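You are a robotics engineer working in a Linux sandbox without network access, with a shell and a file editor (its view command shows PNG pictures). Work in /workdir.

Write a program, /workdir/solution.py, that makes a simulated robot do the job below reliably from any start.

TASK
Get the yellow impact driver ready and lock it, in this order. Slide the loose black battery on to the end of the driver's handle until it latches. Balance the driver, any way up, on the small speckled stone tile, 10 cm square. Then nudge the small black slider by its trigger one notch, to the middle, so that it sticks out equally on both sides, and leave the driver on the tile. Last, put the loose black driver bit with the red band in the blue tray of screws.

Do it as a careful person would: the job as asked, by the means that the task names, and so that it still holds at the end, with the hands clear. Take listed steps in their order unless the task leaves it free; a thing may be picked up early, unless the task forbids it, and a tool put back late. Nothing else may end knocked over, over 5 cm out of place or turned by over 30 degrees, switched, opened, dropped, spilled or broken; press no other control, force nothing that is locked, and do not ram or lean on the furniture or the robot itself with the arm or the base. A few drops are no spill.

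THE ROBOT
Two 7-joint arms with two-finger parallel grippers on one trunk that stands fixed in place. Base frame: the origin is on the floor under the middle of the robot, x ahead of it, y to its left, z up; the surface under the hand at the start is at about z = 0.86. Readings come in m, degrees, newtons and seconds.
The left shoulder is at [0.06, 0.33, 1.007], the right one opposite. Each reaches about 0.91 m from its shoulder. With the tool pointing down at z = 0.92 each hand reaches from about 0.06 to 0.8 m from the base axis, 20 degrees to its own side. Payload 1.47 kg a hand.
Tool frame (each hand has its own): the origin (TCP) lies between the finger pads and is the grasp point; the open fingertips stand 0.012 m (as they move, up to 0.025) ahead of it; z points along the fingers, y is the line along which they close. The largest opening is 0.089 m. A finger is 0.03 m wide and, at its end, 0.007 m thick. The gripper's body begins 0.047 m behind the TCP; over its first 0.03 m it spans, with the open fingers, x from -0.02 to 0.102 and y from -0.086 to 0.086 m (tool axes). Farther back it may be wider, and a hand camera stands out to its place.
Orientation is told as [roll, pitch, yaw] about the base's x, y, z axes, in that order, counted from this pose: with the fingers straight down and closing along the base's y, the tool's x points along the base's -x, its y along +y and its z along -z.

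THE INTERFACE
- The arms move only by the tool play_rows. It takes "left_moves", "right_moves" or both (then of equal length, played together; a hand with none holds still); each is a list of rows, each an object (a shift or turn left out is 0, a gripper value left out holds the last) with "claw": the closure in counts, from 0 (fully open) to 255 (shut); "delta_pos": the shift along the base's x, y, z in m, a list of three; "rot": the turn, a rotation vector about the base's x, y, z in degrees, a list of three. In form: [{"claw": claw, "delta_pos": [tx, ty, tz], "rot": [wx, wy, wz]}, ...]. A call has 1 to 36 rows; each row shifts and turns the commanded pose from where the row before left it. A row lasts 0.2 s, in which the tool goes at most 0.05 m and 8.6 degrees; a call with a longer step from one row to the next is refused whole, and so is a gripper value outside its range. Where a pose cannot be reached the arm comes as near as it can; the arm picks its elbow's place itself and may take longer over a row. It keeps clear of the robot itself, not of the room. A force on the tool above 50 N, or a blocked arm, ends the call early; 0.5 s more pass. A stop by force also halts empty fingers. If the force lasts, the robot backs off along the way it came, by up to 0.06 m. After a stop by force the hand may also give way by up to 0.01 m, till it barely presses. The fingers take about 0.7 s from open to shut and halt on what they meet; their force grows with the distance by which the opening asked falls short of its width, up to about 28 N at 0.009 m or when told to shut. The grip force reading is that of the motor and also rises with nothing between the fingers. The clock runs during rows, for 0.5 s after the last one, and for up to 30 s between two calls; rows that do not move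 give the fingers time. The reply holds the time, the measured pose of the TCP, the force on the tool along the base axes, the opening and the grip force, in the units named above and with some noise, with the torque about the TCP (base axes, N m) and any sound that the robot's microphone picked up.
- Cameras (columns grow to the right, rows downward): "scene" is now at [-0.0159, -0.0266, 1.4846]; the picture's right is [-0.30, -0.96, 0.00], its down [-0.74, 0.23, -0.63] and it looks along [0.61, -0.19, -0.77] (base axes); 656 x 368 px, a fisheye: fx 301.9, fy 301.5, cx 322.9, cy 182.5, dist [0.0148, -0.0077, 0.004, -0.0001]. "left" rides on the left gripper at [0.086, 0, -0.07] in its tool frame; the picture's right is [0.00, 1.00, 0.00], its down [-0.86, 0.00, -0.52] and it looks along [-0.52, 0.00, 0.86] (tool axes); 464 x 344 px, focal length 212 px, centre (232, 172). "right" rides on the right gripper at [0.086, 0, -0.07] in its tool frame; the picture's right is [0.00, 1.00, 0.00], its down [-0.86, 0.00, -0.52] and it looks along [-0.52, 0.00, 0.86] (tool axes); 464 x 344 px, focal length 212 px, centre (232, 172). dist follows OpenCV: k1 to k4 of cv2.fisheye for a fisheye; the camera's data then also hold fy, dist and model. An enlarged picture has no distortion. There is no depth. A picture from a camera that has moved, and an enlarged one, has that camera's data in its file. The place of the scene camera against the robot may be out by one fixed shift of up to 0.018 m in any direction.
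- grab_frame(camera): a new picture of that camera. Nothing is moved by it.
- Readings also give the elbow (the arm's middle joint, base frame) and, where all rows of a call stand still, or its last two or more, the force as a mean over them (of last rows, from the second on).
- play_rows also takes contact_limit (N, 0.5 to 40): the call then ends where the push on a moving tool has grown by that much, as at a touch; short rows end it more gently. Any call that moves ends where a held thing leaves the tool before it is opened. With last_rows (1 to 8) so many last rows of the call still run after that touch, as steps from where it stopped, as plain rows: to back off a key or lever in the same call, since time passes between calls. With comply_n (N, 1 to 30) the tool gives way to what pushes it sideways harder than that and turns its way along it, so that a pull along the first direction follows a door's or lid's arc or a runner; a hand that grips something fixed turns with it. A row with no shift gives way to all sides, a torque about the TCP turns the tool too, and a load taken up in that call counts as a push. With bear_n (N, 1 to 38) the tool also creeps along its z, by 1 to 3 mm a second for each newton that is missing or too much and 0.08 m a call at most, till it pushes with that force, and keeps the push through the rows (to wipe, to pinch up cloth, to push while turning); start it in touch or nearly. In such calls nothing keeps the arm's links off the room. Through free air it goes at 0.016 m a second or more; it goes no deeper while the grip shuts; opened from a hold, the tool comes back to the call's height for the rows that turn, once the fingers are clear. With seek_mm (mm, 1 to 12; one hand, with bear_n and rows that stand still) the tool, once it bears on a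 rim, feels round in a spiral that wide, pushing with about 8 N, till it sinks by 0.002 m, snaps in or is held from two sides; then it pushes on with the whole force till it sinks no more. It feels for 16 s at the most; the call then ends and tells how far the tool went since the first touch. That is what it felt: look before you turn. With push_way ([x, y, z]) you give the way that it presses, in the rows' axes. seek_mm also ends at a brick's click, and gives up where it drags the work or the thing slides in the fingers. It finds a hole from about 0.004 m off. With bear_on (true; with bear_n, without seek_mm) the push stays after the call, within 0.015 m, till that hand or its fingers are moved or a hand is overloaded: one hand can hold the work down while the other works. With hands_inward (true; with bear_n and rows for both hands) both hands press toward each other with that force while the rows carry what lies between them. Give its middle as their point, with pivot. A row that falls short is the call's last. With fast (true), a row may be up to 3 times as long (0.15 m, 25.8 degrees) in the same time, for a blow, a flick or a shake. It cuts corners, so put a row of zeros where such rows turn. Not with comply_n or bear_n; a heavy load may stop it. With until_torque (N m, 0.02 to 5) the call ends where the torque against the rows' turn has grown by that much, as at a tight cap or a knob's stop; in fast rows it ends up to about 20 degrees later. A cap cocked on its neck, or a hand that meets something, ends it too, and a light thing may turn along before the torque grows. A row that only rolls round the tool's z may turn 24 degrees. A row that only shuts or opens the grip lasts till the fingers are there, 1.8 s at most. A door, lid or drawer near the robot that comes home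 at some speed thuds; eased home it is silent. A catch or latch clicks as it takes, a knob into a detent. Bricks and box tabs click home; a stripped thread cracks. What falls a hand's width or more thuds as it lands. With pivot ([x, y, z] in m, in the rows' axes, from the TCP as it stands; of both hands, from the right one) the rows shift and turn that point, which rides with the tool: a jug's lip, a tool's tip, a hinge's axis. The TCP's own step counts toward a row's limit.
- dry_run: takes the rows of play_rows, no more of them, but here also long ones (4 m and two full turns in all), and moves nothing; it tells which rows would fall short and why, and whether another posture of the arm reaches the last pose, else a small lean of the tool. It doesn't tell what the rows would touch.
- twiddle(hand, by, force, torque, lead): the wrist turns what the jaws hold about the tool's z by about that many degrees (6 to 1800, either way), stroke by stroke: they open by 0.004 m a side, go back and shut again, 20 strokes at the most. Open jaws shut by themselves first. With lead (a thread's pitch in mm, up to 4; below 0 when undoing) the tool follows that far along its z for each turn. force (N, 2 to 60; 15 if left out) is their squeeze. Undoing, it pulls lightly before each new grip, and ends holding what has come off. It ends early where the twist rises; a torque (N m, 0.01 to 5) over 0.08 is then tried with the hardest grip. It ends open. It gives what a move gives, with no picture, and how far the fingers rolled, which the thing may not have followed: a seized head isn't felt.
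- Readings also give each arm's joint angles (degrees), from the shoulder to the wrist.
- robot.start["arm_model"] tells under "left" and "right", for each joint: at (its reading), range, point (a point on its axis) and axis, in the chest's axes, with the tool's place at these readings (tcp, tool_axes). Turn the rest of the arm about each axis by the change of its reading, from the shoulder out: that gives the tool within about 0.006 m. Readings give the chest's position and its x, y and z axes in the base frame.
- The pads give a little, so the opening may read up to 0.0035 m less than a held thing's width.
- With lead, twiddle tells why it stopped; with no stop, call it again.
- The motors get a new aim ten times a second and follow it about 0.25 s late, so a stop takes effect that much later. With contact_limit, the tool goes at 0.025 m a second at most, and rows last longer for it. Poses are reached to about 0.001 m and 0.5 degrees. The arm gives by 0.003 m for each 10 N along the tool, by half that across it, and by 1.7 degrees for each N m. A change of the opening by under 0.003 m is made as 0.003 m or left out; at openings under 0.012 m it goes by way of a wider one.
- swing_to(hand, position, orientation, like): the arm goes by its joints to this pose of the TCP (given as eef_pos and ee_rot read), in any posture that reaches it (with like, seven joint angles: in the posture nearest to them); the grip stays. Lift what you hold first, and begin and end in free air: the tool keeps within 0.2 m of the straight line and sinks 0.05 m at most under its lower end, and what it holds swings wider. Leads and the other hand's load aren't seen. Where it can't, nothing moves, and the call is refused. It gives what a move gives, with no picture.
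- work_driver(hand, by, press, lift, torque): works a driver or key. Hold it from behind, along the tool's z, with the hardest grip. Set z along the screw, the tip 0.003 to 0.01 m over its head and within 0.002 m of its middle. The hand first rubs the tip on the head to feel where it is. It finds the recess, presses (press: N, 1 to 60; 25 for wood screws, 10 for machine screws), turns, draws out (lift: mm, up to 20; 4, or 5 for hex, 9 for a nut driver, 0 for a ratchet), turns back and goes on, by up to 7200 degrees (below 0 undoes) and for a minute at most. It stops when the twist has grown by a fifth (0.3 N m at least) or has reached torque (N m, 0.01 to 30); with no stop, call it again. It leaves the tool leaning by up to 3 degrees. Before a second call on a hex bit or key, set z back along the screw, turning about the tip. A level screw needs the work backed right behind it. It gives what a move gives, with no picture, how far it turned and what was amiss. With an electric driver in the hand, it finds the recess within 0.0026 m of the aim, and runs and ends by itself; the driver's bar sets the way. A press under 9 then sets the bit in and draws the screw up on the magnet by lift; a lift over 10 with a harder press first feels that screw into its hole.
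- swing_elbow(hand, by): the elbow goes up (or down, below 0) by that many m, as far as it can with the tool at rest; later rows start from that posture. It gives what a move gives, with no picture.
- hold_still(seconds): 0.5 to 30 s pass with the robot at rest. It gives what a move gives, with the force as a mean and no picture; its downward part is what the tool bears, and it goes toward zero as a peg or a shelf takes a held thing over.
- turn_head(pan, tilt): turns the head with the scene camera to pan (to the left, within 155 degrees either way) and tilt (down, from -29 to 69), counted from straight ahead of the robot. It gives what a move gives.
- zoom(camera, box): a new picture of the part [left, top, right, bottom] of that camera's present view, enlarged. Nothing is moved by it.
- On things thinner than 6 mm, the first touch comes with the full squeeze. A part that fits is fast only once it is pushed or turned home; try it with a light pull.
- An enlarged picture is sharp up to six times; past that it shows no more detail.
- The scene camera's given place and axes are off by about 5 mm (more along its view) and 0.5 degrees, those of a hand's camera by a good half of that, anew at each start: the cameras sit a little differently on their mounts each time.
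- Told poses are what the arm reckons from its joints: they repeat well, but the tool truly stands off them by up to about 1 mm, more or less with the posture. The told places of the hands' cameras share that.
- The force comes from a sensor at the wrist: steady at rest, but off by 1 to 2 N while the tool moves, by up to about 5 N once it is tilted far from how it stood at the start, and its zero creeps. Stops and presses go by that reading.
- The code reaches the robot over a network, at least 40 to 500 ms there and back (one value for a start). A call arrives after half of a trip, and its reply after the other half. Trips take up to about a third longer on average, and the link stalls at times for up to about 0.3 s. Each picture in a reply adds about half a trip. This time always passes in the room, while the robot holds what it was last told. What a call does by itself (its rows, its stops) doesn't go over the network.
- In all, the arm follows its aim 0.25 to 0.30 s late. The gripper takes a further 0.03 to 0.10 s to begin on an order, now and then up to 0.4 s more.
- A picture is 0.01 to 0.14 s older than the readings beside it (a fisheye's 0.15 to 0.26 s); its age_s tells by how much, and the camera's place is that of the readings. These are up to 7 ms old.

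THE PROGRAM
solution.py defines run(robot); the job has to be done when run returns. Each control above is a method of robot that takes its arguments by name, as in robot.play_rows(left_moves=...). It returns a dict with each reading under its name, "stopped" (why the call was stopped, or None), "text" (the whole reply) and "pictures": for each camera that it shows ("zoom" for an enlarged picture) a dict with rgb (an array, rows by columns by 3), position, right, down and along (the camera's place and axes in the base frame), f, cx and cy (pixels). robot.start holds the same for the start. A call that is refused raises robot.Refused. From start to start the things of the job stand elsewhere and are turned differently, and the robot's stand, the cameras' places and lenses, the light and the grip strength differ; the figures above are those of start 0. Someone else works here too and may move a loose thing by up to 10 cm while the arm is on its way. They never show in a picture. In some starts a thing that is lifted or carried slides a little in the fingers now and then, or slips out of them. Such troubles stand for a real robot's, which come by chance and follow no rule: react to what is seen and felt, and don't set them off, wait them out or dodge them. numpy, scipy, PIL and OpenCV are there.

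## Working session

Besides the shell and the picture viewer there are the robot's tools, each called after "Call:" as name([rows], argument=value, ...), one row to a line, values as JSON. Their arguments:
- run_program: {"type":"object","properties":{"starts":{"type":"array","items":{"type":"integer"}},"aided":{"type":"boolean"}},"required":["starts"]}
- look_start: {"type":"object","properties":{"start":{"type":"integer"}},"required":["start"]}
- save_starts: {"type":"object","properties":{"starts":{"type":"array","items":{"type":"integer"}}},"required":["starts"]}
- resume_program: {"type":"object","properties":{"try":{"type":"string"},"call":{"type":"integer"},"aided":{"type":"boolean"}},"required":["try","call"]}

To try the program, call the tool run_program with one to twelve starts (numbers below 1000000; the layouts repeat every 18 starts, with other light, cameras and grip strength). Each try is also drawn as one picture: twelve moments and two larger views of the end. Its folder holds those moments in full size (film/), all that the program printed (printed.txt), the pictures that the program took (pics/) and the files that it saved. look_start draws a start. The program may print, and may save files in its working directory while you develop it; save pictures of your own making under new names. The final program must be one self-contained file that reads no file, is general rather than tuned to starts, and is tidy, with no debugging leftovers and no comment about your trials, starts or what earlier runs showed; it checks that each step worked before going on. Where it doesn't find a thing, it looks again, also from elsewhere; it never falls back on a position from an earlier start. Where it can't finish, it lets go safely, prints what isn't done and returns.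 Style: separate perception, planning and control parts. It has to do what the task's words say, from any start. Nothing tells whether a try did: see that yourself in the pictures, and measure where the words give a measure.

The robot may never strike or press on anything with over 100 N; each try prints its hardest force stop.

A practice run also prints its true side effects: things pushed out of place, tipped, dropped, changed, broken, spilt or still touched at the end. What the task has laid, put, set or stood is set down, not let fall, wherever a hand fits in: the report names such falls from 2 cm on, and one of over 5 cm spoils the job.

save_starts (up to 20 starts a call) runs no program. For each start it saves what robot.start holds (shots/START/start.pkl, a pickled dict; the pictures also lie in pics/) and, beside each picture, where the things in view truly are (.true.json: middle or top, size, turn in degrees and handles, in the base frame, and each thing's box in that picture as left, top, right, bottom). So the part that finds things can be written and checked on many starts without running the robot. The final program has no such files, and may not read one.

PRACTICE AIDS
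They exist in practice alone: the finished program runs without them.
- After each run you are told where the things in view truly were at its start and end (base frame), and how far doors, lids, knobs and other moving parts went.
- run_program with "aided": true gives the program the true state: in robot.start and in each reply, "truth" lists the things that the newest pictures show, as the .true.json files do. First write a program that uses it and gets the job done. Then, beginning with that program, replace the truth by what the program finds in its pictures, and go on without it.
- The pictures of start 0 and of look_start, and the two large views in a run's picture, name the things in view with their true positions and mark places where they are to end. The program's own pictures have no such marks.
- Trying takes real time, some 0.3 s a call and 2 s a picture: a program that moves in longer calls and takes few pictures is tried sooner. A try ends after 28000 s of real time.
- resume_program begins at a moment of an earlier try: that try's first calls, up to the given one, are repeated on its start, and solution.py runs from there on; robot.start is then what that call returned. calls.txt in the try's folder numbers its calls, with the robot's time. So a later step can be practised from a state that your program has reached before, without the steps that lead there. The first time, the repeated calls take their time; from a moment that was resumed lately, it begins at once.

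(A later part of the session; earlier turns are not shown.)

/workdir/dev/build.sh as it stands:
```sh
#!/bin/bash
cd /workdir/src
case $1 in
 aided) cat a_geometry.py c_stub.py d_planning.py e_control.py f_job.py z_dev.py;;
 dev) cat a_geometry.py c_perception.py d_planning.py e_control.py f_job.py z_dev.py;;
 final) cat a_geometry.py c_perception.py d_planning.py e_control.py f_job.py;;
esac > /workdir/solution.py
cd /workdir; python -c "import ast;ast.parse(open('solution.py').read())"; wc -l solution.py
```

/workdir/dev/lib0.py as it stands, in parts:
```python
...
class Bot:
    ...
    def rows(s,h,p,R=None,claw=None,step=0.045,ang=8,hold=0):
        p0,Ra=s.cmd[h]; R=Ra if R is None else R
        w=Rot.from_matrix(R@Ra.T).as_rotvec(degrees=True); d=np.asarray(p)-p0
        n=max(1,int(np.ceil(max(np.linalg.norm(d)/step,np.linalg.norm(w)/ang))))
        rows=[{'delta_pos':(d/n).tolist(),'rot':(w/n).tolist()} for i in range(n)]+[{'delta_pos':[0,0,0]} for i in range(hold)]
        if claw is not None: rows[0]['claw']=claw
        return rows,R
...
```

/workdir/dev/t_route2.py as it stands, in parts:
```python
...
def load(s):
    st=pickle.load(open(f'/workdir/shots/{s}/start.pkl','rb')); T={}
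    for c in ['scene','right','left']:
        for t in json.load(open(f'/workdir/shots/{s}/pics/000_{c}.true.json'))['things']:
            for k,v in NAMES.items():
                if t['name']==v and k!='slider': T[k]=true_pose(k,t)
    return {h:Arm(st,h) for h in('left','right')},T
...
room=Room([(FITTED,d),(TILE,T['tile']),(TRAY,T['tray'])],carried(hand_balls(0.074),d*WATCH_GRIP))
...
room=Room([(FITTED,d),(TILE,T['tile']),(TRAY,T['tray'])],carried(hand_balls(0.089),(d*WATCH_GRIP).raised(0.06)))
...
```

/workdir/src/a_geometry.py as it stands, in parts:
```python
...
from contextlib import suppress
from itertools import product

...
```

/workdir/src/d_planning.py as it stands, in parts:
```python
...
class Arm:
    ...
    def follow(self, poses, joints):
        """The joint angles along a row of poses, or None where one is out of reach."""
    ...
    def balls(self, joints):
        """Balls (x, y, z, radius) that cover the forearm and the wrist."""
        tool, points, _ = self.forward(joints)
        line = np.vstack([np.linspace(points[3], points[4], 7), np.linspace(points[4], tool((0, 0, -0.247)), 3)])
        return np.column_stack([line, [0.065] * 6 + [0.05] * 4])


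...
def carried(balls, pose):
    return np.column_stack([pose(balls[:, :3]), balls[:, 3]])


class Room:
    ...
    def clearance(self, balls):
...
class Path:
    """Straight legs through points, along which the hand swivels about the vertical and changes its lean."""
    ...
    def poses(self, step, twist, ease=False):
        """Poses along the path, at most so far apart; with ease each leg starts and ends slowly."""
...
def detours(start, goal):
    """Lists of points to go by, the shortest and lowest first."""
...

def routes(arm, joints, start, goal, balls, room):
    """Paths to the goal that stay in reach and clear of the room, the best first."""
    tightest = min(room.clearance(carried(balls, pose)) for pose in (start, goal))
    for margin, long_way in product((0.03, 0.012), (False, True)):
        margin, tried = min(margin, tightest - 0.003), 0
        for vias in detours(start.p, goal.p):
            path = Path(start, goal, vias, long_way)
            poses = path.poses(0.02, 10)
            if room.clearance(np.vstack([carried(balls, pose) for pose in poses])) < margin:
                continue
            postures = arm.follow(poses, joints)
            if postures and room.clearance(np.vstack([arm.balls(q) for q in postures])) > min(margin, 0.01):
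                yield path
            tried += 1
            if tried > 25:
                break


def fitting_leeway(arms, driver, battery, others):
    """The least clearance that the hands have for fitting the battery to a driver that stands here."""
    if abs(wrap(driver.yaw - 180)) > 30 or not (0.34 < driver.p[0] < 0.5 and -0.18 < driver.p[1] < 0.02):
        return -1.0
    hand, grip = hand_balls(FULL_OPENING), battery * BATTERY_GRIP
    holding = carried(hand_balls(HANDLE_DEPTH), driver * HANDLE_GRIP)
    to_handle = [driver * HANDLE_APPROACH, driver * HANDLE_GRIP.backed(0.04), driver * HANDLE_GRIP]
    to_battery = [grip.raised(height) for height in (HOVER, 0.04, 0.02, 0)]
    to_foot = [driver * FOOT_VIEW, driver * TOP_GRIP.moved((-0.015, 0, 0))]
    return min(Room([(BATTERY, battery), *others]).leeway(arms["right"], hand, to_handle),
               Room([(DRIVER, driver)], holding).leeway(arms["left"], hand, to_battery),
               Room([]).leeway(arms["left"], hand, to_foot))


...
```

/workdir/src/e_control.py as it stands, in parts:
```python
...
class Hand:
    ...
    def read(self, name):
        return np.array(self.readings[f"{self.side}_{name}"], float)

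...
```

```bash
cd /workdir && python - <<'EOF'
def swap(a,b,new):
    global s
    i=s.index(a); s=s[:i]+new+s[s.index(b,i):]
p='src/d_planning.py'; s=open(p).read()
swap("def routes(","def fitting_leeway(",'''def routes(arm, joints, start, goal, balls, room):
    """Paths to the goal that keep clear of the room, the best first; at last a few whose reach is in doubt."""
    tightest = min(room.clearance(carried(balls, pose)) for pose in (start, goal))
    doubtful = []
    for margin, long_way in product((0.03, 0.012), (False, True)):
        margin = min(margin, tightest - 0.003)
        paths = (Path(start, goal, vias, long_way) for vias in detours(start.p, goal.p))
        clear = (path for path in paths
                 if room.clearance(np.vstack([carried(balls, pose) for pose in path.poses(0.02, 10)])) >= margin)
        for rank, path in enumerate(islice(clear, 25)):
            postures = arm.follow(path.poses(0.02, 10), joints)
            if postures is None:
                doubtful += [path] * (rank < 3)
            elif room.clearance(np.vstack([arm.balls(posture) for posture in postures])) > min(margin, 0.01):
                yield path
    yield from doubtful


''')
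open(p,'w').write(s)
EOF
sed -i 's/from itertools import product/from itertools import islice, product/' src/a_geometry.py; python dev/t_route2.py | grep -v "^clear\|^False\|^True"; dev/build.sh aided
```

```text
[([[0.42, -0.21, 1.12], [0.35, 0.11, 0.97]], -30)] 3.1
[([[0.46, 0.13, 0.98], [0.33, -0.25, 1.22]], -85)] 1.0
[([[0.51, 0.22, 1.2], [0.33, 0.21, 1.22]], -156)] 1.1
[([[0.5, 0.21, 1.14], [0.33, 0.21, 1.22]], -155)] 0.7
1096 solution.py
```

Call:
run_program(starts=[0,2,4,11,16,8], aided=true)

```text
start 0: the program ran to its end; ended at 145 s after 70 calls; force stops 1, the hardest at 50 N; side effects: top driver is still touched; top driver pack is still touched; picture: runs/019_start0/film.png
truly, at the start (base frame, m): yellow impact driver middle [0.44, -0.15, 0.948], turned 180.0 degrees; black countertop sample middle [0.356, 0.093, 0.87], turned 111.0 degrees; yellow impact driver direction slider middle [0.469, -0.146, 0.918], slid to 0.004 (shut -0.004, open 0.004); driver bit middle [0.388, 0.194, 0.864], turned 13.0 degrees; screw tray middle [0.62, 0.0, 0.877], turned -90.0 degrees; yellow impact driver trigger middle [0.448, -0.15, 0.938], slid to -0.0 (shut 0.0, open 0.008); yellow impact driver battery middle [0.365, -0.08, 0.883], turned -180.0 degrees; caulking gun trigger middle [0.425, -0.354, 0.878], turned to -0.0 degrees (shut 0.0, open 20.0); caulking gun middle [0.413, -0.412, 0.881], turned 10.0 degrees; tack cloth middle [0.368, 0.347, 0.863], its own corners [[0.44, 0.436, 0.864], [0.283, 0.419, 0.863], [0.298, 0.262, 0.863], [0.454, 0.279, 0.864]], 100% lying open; cabinet screw middle [0.591, 0.049, 0.868], turned -88.0 degrees
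truly, at the end (base frame, m): yellow impact driver middle [0.441, -0.151, 0.948], turned 177.0 degrees; black countertop sample middle [0.356, 0.093, 0.87], turned 111.0 degrees; yellow impact driver direction slider middle [0.471, -0.149, 0.918], slid to 0.004 (shut -0.004, open 0.004); driver bit middle [0.388, 0.194, 0.864], turned 13.0 degrees; screw tray middle [0.62, 0.0, 0.877], turned -90.0 degrees; yellow impact driver battery middle [0.463, -0.15, 1.113], turned 179.0 degrees; yellow impact driver trigger middle [0.448, -0.152, 0.939], slid to -0.0 (shut 0.0, open 0.008); yellow impact driver battery release catch middle [0.403, -0.149, 1.102], slid to -0.0 (shut 0.0, open 0.003); yellow impact driver battery gauge button middle [0.403, -0.131, 1.122], slid to -0.0 (shut 0.0, open 0.003); cabinet screw middle [0.592, -0.021, 0.868], turned -85.0 degrees; caulking gun trigger middle [0.425, -0.354, 0.878], turned to -0.0 degrees (shut 0.0, open 20.0); cabinet screw middle [0.591, 0.049, 0.868], turned -88.0 degrees; cabinet screw middle [0.612, 0.047, 0.868], turned -94.0 degrees; cabinet screw middle [0.632, 0.047, 0.868], turned -96.0 degrees; shipping label middle [0.738, -0.03, 0.88], turned -90.0 degrees; caulking gun middle [0.413, -0.412, 0.881], turned 10.0 degrees
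truly, parts that move: yellow impact driver direction slider slides from -4 (shut) to 4 (open) mm: 4 at the start, 4 to 4 on the way, 4 at the end; yellow impact driver trigger slides from 0 (shut) to 8 (open) mm: -0 at the start, -0 to -0 on the way, -0 at the end; caulking gun trigger turns from 0 (shut) to 20 (open) degrees: -0 at the start, -0 to -0 on the way, -0 at the end; yellow impact driver battery gauge button slides from 0 (shut) to 3 (open) mm: -0 at the start, -0 to -0 on the way, -0 at the end; yellow impact driver battery release catch slides from 0 (shut) to 3 (open) mm: -0 at the start, -0 to -0 on the way, -0 at the end
   renew_grip () None
Setback: the left hand was stopped in row 1 (left hand): the force on the tool passed its limit at 50 N (the readings are from after the stop); the commanded pose is now the measured one.
Setback: the left hand has no free way.
Setback: the left hand has no free way.
Setback: the left hand has no free way.
Setback: the left hand has no free way.
Setback: the left hand has no free way.
gave up
cpu 81

start 2: the program ran to its end; ended at 268 s after 203 calls; force stops 0; side effects: none; picture: runs/019_start2/film.png
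truly, at the start (base frame, m): yellow impact driver middle [0.39, -0.05, 0.948], turned 180.0 degrees; black countertop sample middle [0.279, 0.141, 0.87], turned -96.0 degrees; yellow impact driver direction slider middle [0.419, -0.046, 0.918], slid to 0.004 (shut -0.004, open 0.004); driver bit middle [0.28, 0.303, 0.864], turned -27.0 degrees; screw tray middle [0.529, 0.117, 0.877], turned 67.0 degrees; yellow impact driver trigger middle [0.398, -0.05, 0.938], slid to -0.0 (shut 0.0, open 0.008); yellow impact driver battery middle [0.315, 0.02, 0.883], turned 180.0 degrees; cabinet screw middle [0.5, 0.078, 0.868], turned 61.0 degrees; cabinet screw middle [0.546, 0.132, 0.868], turned 69.0 degrees; cabinet screw middle [0.519, 0.07, 0.868], turned 63.0 degrees; cabinet screw middle [0.563, 0.126, 0.868], turned 72.0 degrees; cabinet screw middle [0.537, 0.061, 0.868], turned 70.0 degrees; tack cloth middle [0.318, 0.446, 0.863], its own corners [[0.39, 0.536, 0.864], [0.234, 0.519, 0.863], [0.248, 0.362, 0.863], [0.405, 0.379, 0.864]], 100% lying open; cabinet screw middle [0.582, 0.116, 0.868], turned 64.0 degrees; cabinet screw middle [0.555, 0.054, 0.868], turned 69.0 degrees; microfiber cloth middle [0.552, 0.38, 0.866], its own corners [[0.601, 0.481, 0.863], [0.598, 0.48, 0.869], [0.595, 0.281, 0.869], [0.599, 0.281, 0.863]], 52% lying open
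truly, at the end (base frame, m): yellow impact driver middle [0.31, 0.134, 0.968], turned -14.0 degrees; black countertop sample middle [0.279, 0.141, 0.87], turned -96.0 degrees; yellow impact driver direction slider middle [0.282, 0.141, 0.938], slid to -0.0002 (shut -0.004, open 0.004); driver bit middle [0.527, 0.117, 0.867], turned 67.0 degrees; screw tray middle [0.529, 0.117, 0.877], turned 67.0 degrees; yellow impact driver battery middle [0.281, 0.141, 1.079], turned -15.0 degrees; yellow impact driver trigger middle [0.303, 0.136, 0.958], slid to -0.0 (shut 0.0, open 0.008); caulking gun trigger middle [0.375, -0.254, 0.878], turned to -0.0 degrees (shut 0.0, open 20.0); caulking gun middle [0.363, -0.313, 0.881], turned 10.0 degrees; cabinet screw middle [0.498, 0.078, 0.868], turned 63.0 degrees; cabinet screw middle [0.548, 0.131, 0.868], turned 69.0 degrees; cabinet screw middle [0.519, 0.07, 0.868], turned 63.0 degrees; tack cloth middle [0.318, 0.446, 0.863], its own corners [[0.39, 0.536, 0.864], [0.234, 0.519, 0.863], [0.248, 0.362, 0.863], [0.405, 0.379, 0.864]], 100% lying open; cabinet screw middle [0.563, 0.126, 0.868], turned 72.0 degrees; cabinet screw middle [0.537, 0.061, 0.868], turned 70.0 degrees; cabinet screw middle [0.582, 0.116, 0.868], turned 64.0 degrees
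truly, parts that move: yellow impact driver direction slider slides from -4 (shut) to 4 (open) mm: 4 at the start, -0.2 to 4 on the way, -0.2 at the end; yellow impact driver trigger slides from 0 (shut) to 8 (open) mm: -0 at the start, -0 to -0 on the way, -0 at the end; caulking gun trigger turns from 0 (shut) to 20 (open) degrees: -0 at the start, -0 to -0 on the way, -0 at the end; yellow impact driver battery gauge button slides from 0 (shut) to 3 (open) mm: -0 at the start, -0 to -0 on the way, -0 at the end; yellow impact driver battery release catch slides from 0 (shut) to 3 (open) mm: -0 at the start, -0 to -0 on the way, -0 at the end
   slide_battery (0, 10) True
The battery is latched.
The driver stands on the tile.
The slider is 0.2 mm from the middle.
The bit lies in the tray.
cpu 3

start 4: the program ran to its end; ended at 307 s after 250 calls; force stops 0; side effects: none; picture: runs/019_start4/film.png
truly, at the start (base frame, m): yellow impact driver middle [0.39, -0.1, 0.948], turned 180.0 degrees; black countertop sample middle [0.348, 0.163, 0.87], turned -106.0 degrees; yellow impact driver direction slider middle [0.419, -0.096, 0.918], slid to 0.004 (shut -0.004, open 0.004); driver bit middle [0.316, 0.066, 0.864], turned -165.0 degrees; screw tray middle [0.53, 0.043, 0.877], turned 95.0 degrees; yellow impact driver trigger middle [0.398, -0.1, 0.938], slid to -0.0 (shut 0.0, open 0.008); yellow impact driver battery middle [0.315, -0.03, 0.883], turned -180.0 degrees; caulking gun trigger middle [0.375, -0.304, 0.878], turned to -0.0 degrees (shut 0.0, open 20.0); caulking gun middle [0.363, -0.362, 0.881], turned 10.0 degrees; cabinet screw middle [0.522, -0.005, 0.868], turned 89.0 degrees; cabinet screw middle [0.542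, -0.003, 0.868], turned 91.0 degrees; cabinet screw middle [0.563, -0.003, 0.868], turned 97.0 degrees; cabinet screw middle [0.583, -0.001, 0.868], turned 96.0 degrees
truly, at the end (base frame, m): yellow impact driver middle [0.379, 0.155, 0.968], turned -15.0 degrees; black countertop sample middle [0.348, 0.163, 0.87], turned -106.0 degrees; yellow impact driver direction slider middle [0.351, 0.162, 0.938], slid to 0.0 (shut -0.004, open 0.004); driver bit middle [0.531, 0.043, 0.867], turned 94.0 degrees; screw tray middle [0.53, 0.043, 0.877], turned 95.0 degrees; yellow impact driver battery middle [0.35, 0.163, 1.079], turned -16.0 degrees; yellow impact driver trigger middle [0.372, 0.157, 0.958], slid to -0.0 (shut 0.0, open 0.008); caulking gun trigger middle [0.375, -0.304, 0.878], turned to -0.0 degrees (shut 0.0, open 20.0); caulking gun middle [0.363, -0.362, 0.881], turned 10.0 degrees; tack cloth middle [0.318, 0.397, 0.863], its own corners [[0.39, 0.486, 0.864], [0.233, 0.469, 0.863], [0.248, 0.312, 0.863], [0.404, 0.329, 0.864]], 100% lying open; cabinet screw middle [0.54, 0.064, 0.868], turned 97.0 degrees; microfiber cloth middle [0.551, 0.33, 0.866], its own corners [[0.601, 0.431, 0.863], [0.598, 0.43, 0.869], [0.595, 0.231, 0.869], [0.599, 0.231, 0.863]], 52% lying open; cabinet screw middle [0.556, 0.066, 0.868], turned 100.0 degrees
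truly, parts that move: yellow impact driver direction slider slides from -4 (shut) to 4 (open) mm: 4 at the start, 0 to 4 on the way, 0 at the end; yellow impact driver trigger slides from 0 (shut) to 8 (open) mm: -0 at the start, -0 to -0 on the way, -0 at the end; caulking gun trigger turns from 0 (shut) to 20 (open) degrees: -0 at the start, -0 to -0 on the way, -0 at the end; yellow impact driver battery gauge button slides from 0 (shut) to 3 (open) mm: -0 at the start, -0 to -0 on the way, -0 at the end; yellow impact driver battery release catch slides from 0 (shut) to 3 (open) mm: -0 at the start, -0 to -0 on the way, -0 at the end
   slide_battery (0, 10) False
   slide_battery (0, 14) True
The battery is latched.
The driver stands on the tile.
The slider is 0.0 mm from the middle.
The bit lies in the tray.
cpu 4

start 11: the program ran to its end; ended at 380 s after 317 calls; force stops 0; side effects: none; picture: runs/019_start11/film.png
truly, at the start (base frame, m): yellow impact driver middle [0.543, -0.315, 0.948], turned -91.0 degrees; black countertop sample middle [0.406, 0.149, 0.87], turned -34.0 degrees; yellow impact driver direction slider middle [0.54, -0.286, 0.918], slid to 0.004 (shut -0.004, open 0.004); driver bit middle [0.295, 0.021, 0.864], turned -108.0 degrees; screw tray middle [0.505, -0.048, 0.877], turned 105.0 degrees; yellow impact driver battery middle [0.315, -0.08, 0.883], turned 180.0 degrees; yellow impact driver battery gauge button middle [0.256, -0.062, 0.892], slid to -0.0 (shut 0.0, open 0.003); cabinet screw middle [0.509, -0.026, 0.868], turned 107.0 degrees; yellow impact driver trigger middle [0.543, -0.308, 0.938], slid to -0.0 (shut 0.0, open 0.008); cabinet screw middle [0.526, -0.021, 0.868], turned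 109.0 degrees; cabinet screw middle [0.505, -0.097, 0.868], turned 99.0 degrees; caulking gun trigger middle [0.375, -0.354, 0.878], turned to -0.0 degrees (shut 0.0, open 20.0); cabinet screw middle [0.547, -0.017, 0.868], turned 101.0 degrees; cabinet screw middle [0.525, -0.092, 0.868], turned 101.0 degrees; cabinet screw middle [0.545, -0.088, 0.868], turned 107.0 degrees; caulking gun middle [0.363, -0.413, 0.881], turned 10.0 degrees
truly, at the end (base frame, m): yellow impact driver middle [0.434, 0.133, 0.968], turned -30.0 degrees; black countertop sample middle [0.406, 0.149, 0.87], turned -34.0 degrees; driver bit middle [0.503, -0.05, 0.867], turned 105.0 degrees; screw tray middle [0.505, -0.048, 0.877], turned 105.0 degrees; cabinet screw middle [0.512, -0.025, 0.868], turned 106.0 degrees; cabinet screw middle [0.526, -0.021, 0.868], turned 109.0 degrees; cabinet screw middle [0.525, -0.092, 0.868], turned 101.0 degrees; cabinet screw middle [0.504, -0.098, 0.868], turned 101.0 degrees; cabinet screw middle [0.545, -0.088, 0.868], turned 107.0 degrees; cabinet screw middle [0.564, -0.082, 0.868], turned 106.0 degrees; shipping label middle [0.688, -0.03, 0.88], turned -90.0 degrees; yellow impact driver battery middle [0.408, 0.149, 1.079], turned -30.0 degrees; caulking gun trigger middle [0.375, -0.354, 0.878], turned to -0.0 degrees (shut 0.0, open 20.0); microfiber cloth middle [0.551, 0.28, 0.866], its own corners [[0.601, 0.381, 0.863], [0.598, 0.38, 0.869], [0.595, 0.181, 0.869], [0.599, 0.181, 0.863]], 52% lying open; smudged door middle [0.83, -0.13, 0.869], turned -90.0 degrees; caulking gun middle [0.363, -0.412, 0.881], turned 10.0 degrees
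truly, parts that move: yellow impact driver direction slider slides from -4 (shut) to 4 (open) mm: 4 at the start, 0.2 to 4 on the way, 0.2 at the end; yellow impact driver battery gauge button slides from 0 (shut) to 3 (open) mm: -0 at the start, -0 to -0 on the way, -0 at the end; yellow impact driver trigger slides from 0 (shut) to 8 (open) mm: -0 at the start, -0 to -0 on the way, -0 at the end; caulking gun trigger turns from 0 (shut) to 20 (open) degrees: -0 at the start, -0 to -0 on the way, -0 at the end; yellow impact driver battery release catch slides from 0 (shut) to 3 (open) mm: -0 at the start, -0 to -0 on the way, -0 at the end
   slide_battery (0, 10) True
The battery is latched.
The driver stands on the tile.
The slider is 0.2 mm from the middle.
Setback: the left hand has no free way.
Setback: the left hand has no free way.
Setback: the left hand has no free way.
Setback: the left hand has no free way.
Setback: the left hand has no free way.
Setback: the left hand has no free way.
gave up
cpu 11

start 16: the program ran to its end; ended at 425 s after 319 calls; force stops 0; side effects: top driver is still touched; top driver pack is still touched; picture: runs/019_start16/film.png
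truly, at the start (base frame, m): yellow impact driver middle [0.39, -0.15, 0.948], turned 180.0 degrees; black countertop sample middle [0.396, 0.127, 0.87], turned -95.0 degrees; yellow impact driver direction slider middle [0.419, -0.146, 0.918], slid to 0.004 (shut -0.004, open 0.004); driver bit middle [0.314, 0.08, 0.864], turned 96.0 degrees; screw tray middle [0.581, -0.019, 0.877], turned -91.0 degrees; yellow impact driver trigger middle [0.398, -0.15, 0.938], slid to -0.0 (shut 0.0, open 0.008); yellow impact driver battery middle [0.315, -0.08, 0.883], turned 180.0 degrees; caulking gun trigger middle [0.375, -0.354, 0.878], turned to -0.0 degrees (shut 0.0, open 20.0); caulking gun middle [0.363, -0.413, 0.881], turned 10.0 degrees; cabinet screw middle [0.553, 0.03, 0.868], turned -89.0 degrees; cabinet screw middle [0.573, 0.028, 0.868], turned -95.0 degrees; cabinet screw middle [0.594, 0.028, 0.868], turned -97.0 degrees; cabinet screw middle [0.553, -0.04, 0.868], turned -87.0 degrees; microfiber cloth middle [0.551, 0.28, 0.866], its own corners [[0.601, 0.381, 0.863], [0.598, 0.38, 0.869], [0.595, 0.181, 0.869], [0.599, 0.181, 0.863]], 52% lying open; cabinet screw middle [0.571, -0.039, 0.868], turned -89.0 degrees; tack cloth middle [0.318, 0.346, 0.863], its own corners [[0.39, 0.436, 0.864], [0.234, 0.419, 0.863], [0.248, 0.262, 0.863], [0.404, 0.279, 0.864]], 100% lying open
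truly, at the end (base frame, m): yellow impact driver middle [0.39, -0.149, 0.948], turned -180.0 degrees; black countertop sample middle [0.396, 0.127, 0.87], turned -95.0 degrees; yellow impact driver direction slider middle [0.42, -0.146, 0.918], slid to 0.004 (shut -0.004, open 0.004); driver bit middle [0.314, 0.08, 0.864], turned 96.0 degrees; screw tray middle [0.581, -0.019, 0.877], turned -91.0 degrees; yellow impact driver battery middle [0.435, -0.149, 1.132], turned 180.0 degrees; yellow impact driver trigger middle [0.398, -0.149, 0.939], slid to -0.0 (shut 0.0, open 0.008); yellow impact driver battery release catch middle [0.376, -0.148, 1.122], slid to -0.0 (shut 0.0, open 0.003); yellow impact driver battery gauge button middle [0.376, -0.13, 1.141], slid to -0.0 (shut 0.0, open 0.003); caulking gun trigger middle [0.375, -0.354, 0.878], turned to -0.0 degrees (shut 0.0, open 20.0); cabinet screw middle [0.553, 0.03, 0.868], turned -89.0 degrees; cabinet screw middle [0.573, 0.028, 0.868], turned -95.0 degrees; cabinet screw middle [0.594, 0.028, 0.868], turned -97.0 degrees; shipping label middle [0.688, -0.03, 0.88], turned -90.0 degrees; caulking gun middle [0.363, -0.413, 0.881], turned 10.0 degrees; smudged door middle [0.83, -0.13, 0.869], turned -90.0 degrees
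truly, parts that move: yellow impact driver direction slider slides from -4 (shut) to 4 (open) mm: 4 at the start, 4 to 4 on the way, 4 at the end; yellow impact driver trigger slides from 0 (shut) to 8 (open) mm: -0 at the start, -0 to -0 on the way, -0 at the end; caulking gun trigger turns from 0 (shut) to 20 (open) degrees: -0 at the start, -0 to -0 on the way, -0 at the end; yellow impact driver battery gauge button slides from 0 (shut) to 3 (open) mm: -0 at the start, -0 to -0 on the way, -0 at the end; yellow impact driver battery release catch slides from 0 (shut) to 3 (open) mm: -0 at the start, -0 to -0 on the way, -0 at the end
   slide_battery (0, 10) False
   slide_battery (0, 14) False
   slide_battery (0.004, 12) False
   slide_battery (-0.004, 12) False
   slide_battery (0, 20) False
Setback: the battery does not latch.
Setback: the left hand has no free way.
Setback: the left hand has no free way.
Setback: the left hand has no free way.
Setback: the left hand has no free way.
Setback: the left hand has no free way.
gave up
cpu 80

start 8: the program ran to its end; ended at 232 s after 216 calls; force stops 0; side effects: none; picture: runs/019_start8/film.png
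truly, at the start (base frame, m): yellow impact driver middle [0.44, -0.1, 0.948], turned 180.0 degrees; black countertop sample middle [0.376, 0.082, 0.87], turned 16.0 degrees; yellow impact driver direction slider middle [0.469, -0.096, 0.918], slid to 0.004 (shut -0.004, open 0.004); driver bit middle [0.477, -0.044, 0.864], turned 14.0 degrees; screw tray middle [0.62, 0.05, 0.877], turned -90.0 degrees; yellow impact driver trigger middle [0.448, -0.1, 0.938], slid to -0.0 (shut 0.0, open 0.008); caulking gun trigger middle [0.425, -0.304, 0.878], turned to -0.0 degrees (shut 0.0, open 20.0); caulking gun middle [0.413, -0.363, 0.881], turned 10.0 degrees; yellow impact driver battery middle [0.365, -0.03, 0.883], turned 180.0 degrees; yellow impact driver battery release catch middle [0.306, -0.03, 0.873], slid to -0.0 (shut 0.0, open 0.003)
truly, at the end (base frame, m): yellow impact driver middle [0.405, 0.065, 0.968], turned -30.0 degrees; black countertop sample middle [0.376, 0.082, 0.87], turned 16.0 degrees; yellow impact driver direction slider middle [0.38, 0.08, 0.938], slid to -0.0006 (shut -0.004, open 0.004); driver bit middle [0.623, 0.05, 0.867], turned -89.0 degrees; screw tray middle [0.62, 0.05, 0.877], turned -90.0 degrees; yellow impact driver battery middle [0.379, 0.08, 1.079], turned -30.0 degrees; yellow impact driver trigger middle [0.399, 0.069, 0.958], slid to -0.0 (shut 0.0, open 0.008); caulking gun trigger middle [0.425, -0.304, 0.878], turned to -0.0 degrees (shut 0.0, open 20.0); caulking gun middle [0.413, -0.363, 0.881], turned 10.0 degrees; tack cloth middle [0.368, 0.396, 0.863], its own corners [[0.44, 0.485, 0.864], [0.284, 0.468, 0.863], [0.298, 0.312, 0.863], [0.454, 0.329, 0.864]], 100% lying open
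truly, parts that move: yellow impact driver direction slider slides from -4 (shut) to 4 (open) mm: 4 at the start, -0.6 to 4 on the way, -0.6 at the end; yellow impact driver trigger slides from 0 (shut) to 8 (open) mm: -0 at the start, -0 to -0 on the way, -0 at the end; caulking gun trigger turns from 0 (shut) to 20 (open) degrees: -0 at the start, -0 to -0 on the way, -0 at the end; yellow impact driver battery release catch slides from 0 (shut) to 3 (open) mm: -0 at the start, -0 to -0 on the way, -0 at the end; yellow impact driver battery gauge button slides from 0 (shut) to 3 (open) mm: -0 at the start, -0 to -0 on the way, -0 at the end
   slide_battery (0, 10) True
The battery is latched.
   inhand [-0.0007  0.0002 -0.0004] 0.5 1
The driver stands on the tile.
The slider is 0.6 mm from the middle.
The bit lies in the tray.
cpu 3
```

```bash
cd /workdir; sed -n '/fetch_battery/,/!!/p' runs/019_start0/log.txt | cut -c1-175 | head -50; echo; sed -n '/slide_battery \[0, 14/,/slide_battery \[0.004/p' runs/019_start16/log.txt | cut -c1-150 | sed 's/q\[[^]]*\]//'
```

```text
== fetch_battery []
  23.4 l n1 p[0.3299, 0.2097, 1.2202] h190 F[-0.3, -0.2, -0.2] M[0.03, -0.04, 0.01] w0.0889 q[53, -29, -17, 99, -8, 108, -135]  
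== approach ['left', 'battery', '', '']
  26.2 l n10 p[0.3651, -0.0805, 0.9654] h180 F[0.3, -0.4, 0.1] M[0.06, 0.05, 0.02] w0.0889 q[58, 1, 1, 120, -22, 51, -107]  
  27.4 l n1 p[0.3649, -0.0793, 0.935] h180 F[0.0, -0.1, -0.2] M[0.03, -0.01, 0.01] w0.0889 q[58, 3, 1, 123, -24, 46, -105]  
== take ['left', 'battery', '', 0.074]
  30.2 l n2 p[0.3642, -0.0804, 0.8891] h180 F[0.0, -0.3, -0.2] M[0.05, -0.02, 0.01] w0.0889 q[57, 7, 1, 125, -27, 40, -102]  
  33.1 l n1 p[0.3642, -0.0803, 0.8895] h180 F[0.0, -0.5, -0.1] M[-0.08, -0.1, -0.05] w0.0739 q[57, 7, 1, 125, -27, 40, -102]  
== lift ['left', 0.025, 4.0]
  34.1 l n2 p[0.3646, -0.0799, 0.9139] h180 F[0.3, -0.4, -4.5] M[0.07, 0.01, 0.02] w0.0739 q[57, 5, 2, 124, -25, 43, -104]  
  36.7 l n3 p[0.3314, -0.0583, 0.934] h180 F[0.6, -0.1, -4.3] M[0.02, 0.07, 0.0] w0.0739 q[58, -3, 3, 130, -24, 46, -103]  
  41.3 l n19 p[0.4954, -0.1501, 1.0969] h180 F[0.0, -0.2, -4.7] M[0.03, -0.05, 0.01] w0.0739 q[56, 26, -3, 66, -15, 76, -125]  
  42.1 l n1 p[0.4942, -0.1504, 1.0955] h180 F[0.1, -0.1, -4.2] M[0.02, 0.0, 0.01] w0.0739 q[56, 26, -3, 66, -15, 76, -125]  
== slide_battery [0, 10]
  43.8 l n3 p[0.4355, -0.1484, 1.0961] h179 F[0.0, -0.3, -4.8] M[0.05, -0.04, 0.02] w0.0739 q[59, 17, -1, 79, -17, 73, -120]  
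  48.5 l n26 p[0.4353, -0.1488, 1.07] h179 F[0.0, -0.2, -2.6] M[-0.02, -0.07, 0.0] w0.0739 q[59, 16, -1, 84, -18, 69, -119]  stopped in row 21 (left hand): the force on the to
== renew_grip []
  49.4 l n1 p[0.4352, -0.1484, 1.0774] h179 F[0.1, -0.4, -4.2] M[0.05, 0.0, 0.01] w0.0739 q[58, 16, -1, 82, -17, 70, -119]  
  50.3 l n1 p[0.4525, -0.1499, 1.0783] h179 F[-0.5, -0.2, -3.8] M[0.02, -0.07, 0.0] w0.0739 q[57, 19, -1, 79, -17, 71, -121]  
  52.6 l n14 p[0.4527, -0.1497, 1.0708] h179 F[-0.3, -0.1, -2.5] M[0.05, 0.02, 0.0] w0.0739 q[57, 19, -1, 80, -17, 70, -120]  stopped in row 8 (left hand): the force on the to
  54.6 l n1 p[0.4528, -0.1496, 1.0708] h179 F[-0.8, 0.3, -1.3] M[0.05, 0.01, 0.01] w0.0739 q[57, 19, -1, 80, -17, 70, -120]  
  56.8 l n1 p[0.4527, -0.1494, 1.0696] h179 F[-0.1, 0.2, 0.0] M[-0.01, -0.03, -0.01] w0.0803 q[57, 19, -1, 81, -17, 70, -120]  
  57.6 l n1 p[0.4525, -0.1485, 1.0659] h179 F[0.2, -0.1, -0.3] M[0.02, 0.0, 0.01] w0.0803 q[57, 18, -1, 82, -17, 69, -120]  
  59.2 l n1 p[0.4526, -0.1494, 1.0665] h179 F[0.7, -0.3, -0.1] M[0.04, 0.05, 0.02] w0.0739 q[57, 19, -1, 81, -17, 69, -120]  
  60.2 l n1 p[0.4525, -0.1492, 1.0718] h179 F[-0.3, 0.3, -5.3] M[0.0, -0.06, 0.0] w0.0739 q[57, 19, -1, 80, -17, 70, -120]  
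  61.1 l n1 p[0.4357, -0.1485, 1.0736] h179 F[0.4, 0.0, -4.2] M[0.03, 0.04, 0.0] w0.0739 q[58, 16, 0, 83, -18, 70, -119]  
  63.4 l n11 p[0.4357, -0.149, 1.0663] h179 F[0.0, -0.7, -2.5] M[0.05, -0.04, 0.03] w0.0739 q[58, 16, 0, 84, -18, 69, -119]  stopped in row 9 (left hand): the force on the too
  64.7 l n3 p[0.4563, -0.1488, 1.0664] h179 F[-0.6, 0.1, -3.0] M[0.07, -0.06, 0.03] w0.0739 q[56, 19, 0, 81, -17, 69, -121]  
  66.7 l n1 p[0.4563, -0.1489, 1.0663] h179 F[-0.7, 0.2, 0.6] M[-0.01, -0.11, 0.0] w0.0739 q[56, 19, 0, 81, -17, 69, -121]  
  68.6 l n1 p[0.4562, -0.1489, 1.0664] h179 F[0.4, 0.0, 3.3] M[0.12, -0.09, -0.03] w0.0739 q[56, 19, 0, 81, -17, 69, -121]  
  70.6 l n1 p[0.4561, -0.1489, 1.0664] h179 F[-0.1, 0.3, 5.0] M[0.18, 0.13, 0.02] w0.0739 q[56, 19, 0, 81, -17, 69, -121]  
  72.6 l n1 p[0.4568, -0.1492, 1.0663] h179 F[-1.1, 0.6, 5.0] M[0.21, 0.1, 0.08] w0.0739 q[56, 19, 0, 81, -17, 69, -121]  
  73.4 l n1 p[0.4583, -0.1494, 1.0664] h179 F[-2.5, 0.3, 4.7] M[-0.02, 0.21, -0.05] w0.0739 q[56, 19, 0, 80, -17, 69, -121]  
  74.3 l n1 p[0.4601, -0.1497, 1.0664] h179 F[-2.6, -0.3, 4.7] M[0.01, -0.03, 0.04] w0.0739 q[56, 20, 0, 80, -17, 69, -121]  
  75.5 l n1 p[0.4614, -0.1499, 1.0643] h179 F[0.4, -0.1, -4.2] M[0.02, 0.04, -0.02] w0.0744 q[56, 20, 0, 80, -17, 69, -121]  stopped in row 1 (left hand): the force on the too
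!! the left hand was stopped in row 1 (left hand): the force on the tool passed its limit at 50 N (the readings are from after the stop); the commanded pose is now the measure

== slide_battery [0, 14]
 101.8 l n4 p[0.3847, -0.1477, 1.0957] h180 F[0.1, -0.2, -4.7] M[0.05, -0.01, 0.01] w0.0741   
 107.2 l n28 p[0.3858, -0.1485, 1.0653] h180 F[0.8, -0.6, -2.5] M[-0.01, -0.02, 0.02] w0.0741   stopped in row 23 (lef
 108.5 l n3 p[0.4063, -0.1476, 1.0657] h180 F[-0.7, -0.3, -3.0] M[-0.04, -0.05, -0.02] w0.0741   
 110.7 l n1 p[0.4063, -0.1479, 1.0655] h180 F[-0.6, -0.1, -0.1] M[-0.1, 0.01, -0.02] w0.0741   
 112.8 l n1 p[0.406, -0.1478, 1.0655] h180 F[-0.3, -0.7, 4.4] M[-0.26, 0.02, 0.0] w0.0741   
 115.0 l n1 p[0.4057, -0.1486, 1.0651] h180 F[-0.7, -0.9, 6.7] M[-0.27, 0.06, 0.0] w0.0741   
 117.2 l n1 p[0.4057, -0.1485, 1.0651] h180 F[-0.6, -0.5, 7.6] M[-0.32, 0.0, 0.01] w0.0741   
 119.3 l n1 p[0.4057, -0.1487, 1.065] h180 F[-0.5, -0.4, 8.6] M[-0.35, 0.04, 0.0] w0.0741   
 121.5 l n1 p[0.4056, -0.1486, 1.065] h180 F[-0.4, -0.6, 8.9] M[-0.33, 0.05, 0.02] w0.0741   
 123.7 l n1 p[0.4057, -0.1489, 1.0649] h180 F[-0.5, -0.3, 10.0] M[-0.36, 0.08, 0.0] w0.0741   
 125.8 l n1 p[0.4067, -0.1497, 1.0649] h180 F[-2.8, -0.4, 9.8] M[-0.28, 0.08, -0.03] w0.0741   
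 126.8 l n1 p[0.4073, -0.1499, 1.0648] h180 F[-3.7, -0.7, 10.0] M[-0.28, 0.2, -0.06] w0.0741   
 127.8 l n1 p[0.4079, -0.15, 1.0647] h179 F[-5.3, -1.0, 10.0] M[-0.31, 0.24, -0.09] w0.0741   
 128.7 l n1 p[0.4105, -0.15, 1.0645] h180 F[-5.2, -1.2, 9.3] M[-0.27, 0.22, -0.07] w0.0741   
 129.7 l n1 p[0.4113, -0.1501, 1.0646] h179 F[-5.3, -0.5, 9.7] M[-0.37, 0.31, -0.12] w0.0741   
 130.6 l n1 p[0.4138, -0.1497, 1.0644] h180 F[-4.6, -1.0, 9.3] M[-0.31, 0.12, -0.08] w0.0741   
 131.5 l n1 p[0.4167, -0.1501, 1.0646] h180 F[-3.8, -0.4, 8.4] M[-0.32, -0.01, -0.09] w0.0741   
 132.5 l n1 p[0.4173, -0.1501, 1.0643] h180 F[-6.1, 1.1, 9.5] M[-0.39, 0.21, -0.18] w0.0741   
 133.4 l n1 p[0.4202, -0.1499, 1.0645] h180 F[-4.5, -0.2, 8.6] M[-0.33, -0.02, -0.09] w0.0741   
 134.4 l n1 p[0.4212, -0.1504, 1.0642] h180 F[-6.5, 0.8, 8.9] M[-0.32, 0.16, -0.16] w0.0741   
 135.3 l n1 p[0.4238, -0.15, 1.0642] h180 F[-5.0, 0.1, 9.4] M[-0.33, 0.35, -0.13] w0.0741   
 136.2 l n1 p[0.4262, -0.1498, 1.0641] h180 F[-5.3, 0.8, 9.6] M[-0.36, 0.19, -0.18] w0.0741   
 137.2 l n1 p[0.427, -0.1504, 1.0641] h180 F[-5.9, 1.3, 9.6] M[-0.35, 0.13, -0.21] w0.0741   
 138.2 l n1 p[0.4299, -0.1501, 1.0641] h179 F[-5.9, 0.9, 9.5] M[-0.32, 0.16, -0.15] w0.0741   
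 140.3 l n1 p[0.4309, -0.15, 1.064] h180 F[-3.8, 0.3, 6.5] M[-0.22, -0.17, -0.07] w0.0741   
 142.5 l n1 p[0.4309, -0.1492, 1.064] h180 F[-3.8, -0.6, 4.4] M[-0.22, -0.17, -0.09] w0.0741   
 144.6 l n1 p[0.4319, -0.1488, 1.0647] h180 F[-2.7, -0.7, 2.4] M[-0.13, -0.06, -0.07] w0.0741   
 146.8 l n1 p[0.4328, -0.1486, 1.0646] h180 F[-2.6, -0.8, 0.6] M[-0.08, -0.12, -0.04] w0.0741   
 148.9 l n1 p[0.4334, -0.1476, 1.0649] h180 F[-1.5, 0.0, -1.3] M[-0.04, -0.07, -0.03] w0.0741   
 151.1 l n1 p[0.4339, -0.1478, 1.0655] h180 F[-0.2, 0.0, -3.8] M[0.02, -0.04, 0.0] w0.0741   
 153.3 l n1 p[0.4339, -0.1482, 1.0669] h180 F[-0.2, -0.1, -4.2] M[0.01, -0.04, 0.0] w0.0741   
 155.4 l n1 p[0.4341, -0.148, 1.0686] h180 F[0.1, -0.6, -4.4] M[0.08, -0.01, 0.02] w0.0741   
 157.6 l n1 p[0.4344, -0.1482, 1.0691] h180 F[-0.1, 0.0, -4.2] M[0.01, -0.02, 0.0] w0.0741   
 159.9 l n1 p[0.4337, -0.1481, 1.0707] h180 F[-0.1, -0.1, -4.5] M[0.01, -0.05, 0.0] w0.0741   
 162.5 l n1 p[0.4334, -0.148, 1.0852] h180 F[0.1, 0.3, -4.6] M[-0.05, -0.03, -0.02] w0.0741   
 163.5 l n1 p[0.4458, -0.1476, 1.0935] h180 F[-0.5, -0.2, -4.8] M[0.01, -0.11, 0.01] w0.0741   
== slide_battery [0.004, 12]
```

```bash
cd /workdir && cat > dev/slides.py <<'EOF'
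import re,sys,glob,pickle,numpy as np
for run in sys.argv[1:]:
    L=open(run+'/log.txt').read().split('\n')
    foots=[pickle.load(open(f,'rb')) for f in sorted(glob.glob(run+'/d*_foot.pkl'))]
    k=-1; rows=[]
    def flush():
        if not rows: return
        t=foots[min(k,len(foots)-1)]['truth']; d=t['driver']; b=t['battery']; tp,tR=foots[min(k,len(foots)-1)]['tool']
        sx=d['centre'][0]+0.0295
        print(run[-11:],head,'drv',d['centre'],d['yaw'],d['tilt'],'bat-tcp',(np.array(b['centre'])-tp).round(4),b['yaw'],b['tilt'])
        for p,F,M,rest in rows:
            if -0.005<p[0]-sx<0.004 or 'heard' in rest: print('     dx %.1f dy %.1f z %.1f'%((p[0]-sx)*1e3,(p[1]-d['centre'][1])*1e3,(p[2]-1.066)*1e3),F,M,'SNAP' if 'heard' in rest else '')
            if 'heard' in rest: break
    on=False
    for l in L:
        if l.startswith('== slide_battery'): flush(); rows=[]; k+=1; on=True; head=l[17:]
        elif l.startswith('== take') or l.startswith('!!'): on=False
        elif on and ' l n1 ' in l:
            m=re.search(r'p(\[.*?\]).*F(\[.*?\]) M(\[.*?\])(.*)',l); p,F,M=[eval(x) for x in m.groups()[:3]]
            if p[2]<1.068 and F[2]>0: rows.append((p,F,M,m.group(4)))
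    flush()
EOF
python dev/slides.py runs/018_* runs/019_start{2,4,8,11,16}
```

```text
018_start10 [0, 10] drv [0.396, -0.099, 0.949] 178.0 2 bat-tcp [-0.0009  0.0002 -0.0087] 179.0 0
     dx -4.4 dy -2.4 z -0.8 [-4.5, 0.7, 5.8] [-0.05, -0.05, 0.01] 
     dx -2.2 dy -2.5 z -1.0 [-3.8, 0.5, 5.3] [-0.14, 0.21, -0.13] 
     dx -0.5 dy -3.0 z -0.8 [-5.1, 0.6, 6.9] [0.29, -0.22, 0.14] 
     dx 1.1 dy -2.2 z -0.5 [-4.8, 0.8, 6.7] [0.14, -0.11, 0.07] SNAP
/018_start5 [0, 10] drv [0.39, -0.1, 0.948] 179.0 0 bat-tcp [-0.0007 -0.0003 -0.0077] 179.0 1
     dx -4.8 dy -1.7 z 0.1 [-2.9, 0.9, 6.4] [-0.22, -0.04, -0.04] 
     dx -3.4 dy -1.6 z 0.1 [-3.1, -0.4, 4.8] [-0.17, -0.13, -0.05] 
     dx -1.4 dy -1.6 z 0.2 [-3.6, 0.9, 6.4] [-0.05, 0.03, -0.02] 
     dx 1.0 dy -0.9 z 0.3 [-3.8, 1.7, 6.1] [-0.09, -0.07, 0.02] SNAP
/019_start2 [0, 10] drv [0.391, -0.05, 0.948] 179.0 0 bat-tcp [-0.0009 -0.0011 -0.0071] -180.0 0
     dx -4.5 dy -1.1 z -0.1 [-2.4, -0.5, 1.8] [-0.17, -0.3, -0.03] 
     dx -2.7 dy -1.0 z -0.1 [-3.9, 0.5, 3.2] [-0.09, -0.26, -0.01] 
     dx -0.4 dy -0.5 z 0.1 [-3.7, 2.2, 4.5] [0.01, -0.01, -0.1] SNAP
/019_start4 [0, 10] drv [0.39, -0.1, 0.948] 179.0 0 bat-tcp [ 0.001   0.0003 -0.007 ] 180.0 1
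     dx -4.5 dy -1.2 z 0.0 [-3.3, 0.1, 4.7] [0.07, 0.11, 0.02] 
     dx -2.6 dy -0.9 z 0.0 [-3.1, -0.5, 4.1] [-0.15, -0.04, -0.1] 
     dx -0.4 dy -1.1 z 0.1 [-2.6, -0.3, 3.8] [-0.15, -0.11, -0.09] 
     dx 1.7 dy -1.3 z 0.0 [-2.9, 0.3, 4.7] [-0.11, -0.17, -0.03] 
     dx 3.8 dy -0.9 z 0.0 [-3.4, -0.2, 5.1] [-0.13, 0.2, -0.09] 
/019_start4 [0, 14] drv [0.39, -0.1, 0.948] 179.0 0 bat-tcp [ 0.0006 -0.0002 -0.0072] 179.0 0
     dx -3.6 dy -2.0 z -0.5 [-3.8, -0.2, 7.9] [0.18, 0.31, 0.03] 
     dx -1.9 dy -1.9 z -0.3 [-4.6, -0.1, 6.4] [-0.04, -0.07, -0.02] 
     dx 0.5 dy -1.0 z -0.2 [-5.5, 2.0, 8.2] [0.14, -0.01, -0.03] SNAP
/019_start8 [0, 10] drv [0.442, -0.099, 0.948] 179.0 0 bat-tcp [ 0.0007  0.0003 -0.007 ] -180.0 1
     dx -4.5 dy -1.4 z -0.6 [-3.6, 0.8, 5.5] [-0.05, 0.12, -0.04] 
     dx -1.9 dy -1.6 z -0.5 [-4.2, 0.4, 5.4] [0.17, -0.2, 0.09] 
     dx -0.1 dy -0.5 z -0.3 [-5.2, 2.1, 6.2] [0.0, -0.12, -0.01] SNAP
019_start11 [0, 10] drv [0.361, -0.168, 0.948] -166.0 0 bat-tcp [ 0.0007  0.     -0.0068] -165.0 0
     dx -3.5 dy 5.8 z -0.6 [-3.5, -0.7, 5.5] [0.01, -0.07, 0.0] 
     dx -2.4 dy 6.3 z -0.6 [-4.1, -1.1, 5.8] [0.15, 0.16, 0.09] 
     dx -0.1 dy 7.3 z -0.1 [-5.2, 0.7, 6.0] [0.07, 0.01, -0.04] SNAP
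019_start16 [0, 10] drv [0.391, -0.149, 0.948] 179.0 0 bat-tcp [-0.0007 -0.0002 -0.007 ] 180.0 0
     dx -4.4 dy -3.4 z 0.0 [-4.3, -2.1, 5.4] [-0.2, 0.24, -0.02] 
     dx -2.2 dy -2.7 z -0.4 [-4.5, -1.5, 5.3] [-0.25, 0.25, -0.04] 
     dx -0.1 dy -3.0 z -0.5 [-4.0, -0.6, 5.5] [-0.28, 0.27, -0.06] 
     dx 2.5 dy -2.6 z -0.5 [-4.2, -1.1, 5.4] [-0.18, 0.25, -0.06] 
019_start16 [0, 14] drv [0.391, -0.148, 0.948] 180.0 5 bat-tcp [-0.0005  0.0003 -0.0047] 179.0 1
     dx -3.8 dy -2.1 z -1.4 [-3.8, -0.4, 8.4] [-0.32, -0.01, -0.09] 
     dx -3.2 dy -2.1 z -1.7 [-6.1, 1.1, 9.5] [-0.39, 0.21, -0.18] 
     dx -0.3 dy -1.9 z -1.5 [-4.5, -0.2, 8.6] [-0.33, -0.02, -0.09] 
     dx 0.7 dy -2.4 z -1.8 [-6.5, 0.8, 8.9] [-0.32, 0.16, -0.16] 
     dx 3.3 dy -2.0 z -1.8 [-5.0, 0.1, 9.4] [-0.33, 0.35, -0.13] 
019_start16 [0.004, 12] drv [0.391, -0.148, 0.948] -180.0 4 bat-tcp [ 0.0002  0.0006 -0.0045] 180.0 1
     dx -3.6 dy -6.5 z -1.8 [-5.0, 1.2, 7.1] [-0.27, 0.17, -0.13] 
     dx -1.5 dy -6.2 z -1.8 [-4.8, 0.7, 6.6] [-0.27, -0.05, -0.13] 
     dx 1.1 dy -6.2 z -1.8 [-5.1, 1.0, 7.5] [-0.2, 0.07, -0.12] 
     dx 3.0 dy -6.3 z -1.7 [-4.9, 0.8, 6.3] [-0.25, -0.18, -0.08] 
019_start16 [-0.004, 12] drv [0.391, -0.149, 0.948] -180.0 4 bat-tcp [-0.0006 -0.0001 -0.0047] 180.0 1
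     dx -4.2 dy 0.8 z -2.2 [-4.9, 1.4, 7.9] [-0.36, 0.01, -0.16] 
     dx -3.2 dy 0.5 z -2.2 [-4.2, 0.8, 7.7] [-0.39, -0.05, -0.11] 
     dx -0.8 dy 0.5 z -2.4 [-4.1, 0.6, 7.6] [-0.35, -0.13, -0.08] 
     dx 1.2 dy 0.3 z -2.5 [-5.3, 1.7, 8.1] [-0.37, 0.15, -0.2] 
     dx 3.5 dy 0.6 z -2.4 [-4.5, 1.4, 7.5] [-0.43, -0.1, -0.16] 
019_start16 [0, 20] drv [0.391, -0.149, 0.948] -180.0 3 bat-tcp [-0.0006  0.0004 -0.0039] 180.0 1
     dx -3.0 dy -3.8 z -3.6 [-7.2, 1.5, 15.4] [-0.2, -0.1, -0.12] 
     dx -1.3 dy -4.2 z -3.8 [-8.1, 1.8, 15.9] [-0.16, 0.14, -0.14] 
     dx -0.1 dy -3.7 z -4.0 [-7.7, 0.6, 14.0] [-0.49, -0.08, -0.28] 
     dx 3.2 dy -4.1 z -4.0 [-6.6, 0.7, 13.9] [-0.42, -0.38, -0.16] 
     dx 3.4 dy -4.0 z -4.1 [-8.1, 1.5, 15.2] [-0.33, 0.06, -0.19] 
```

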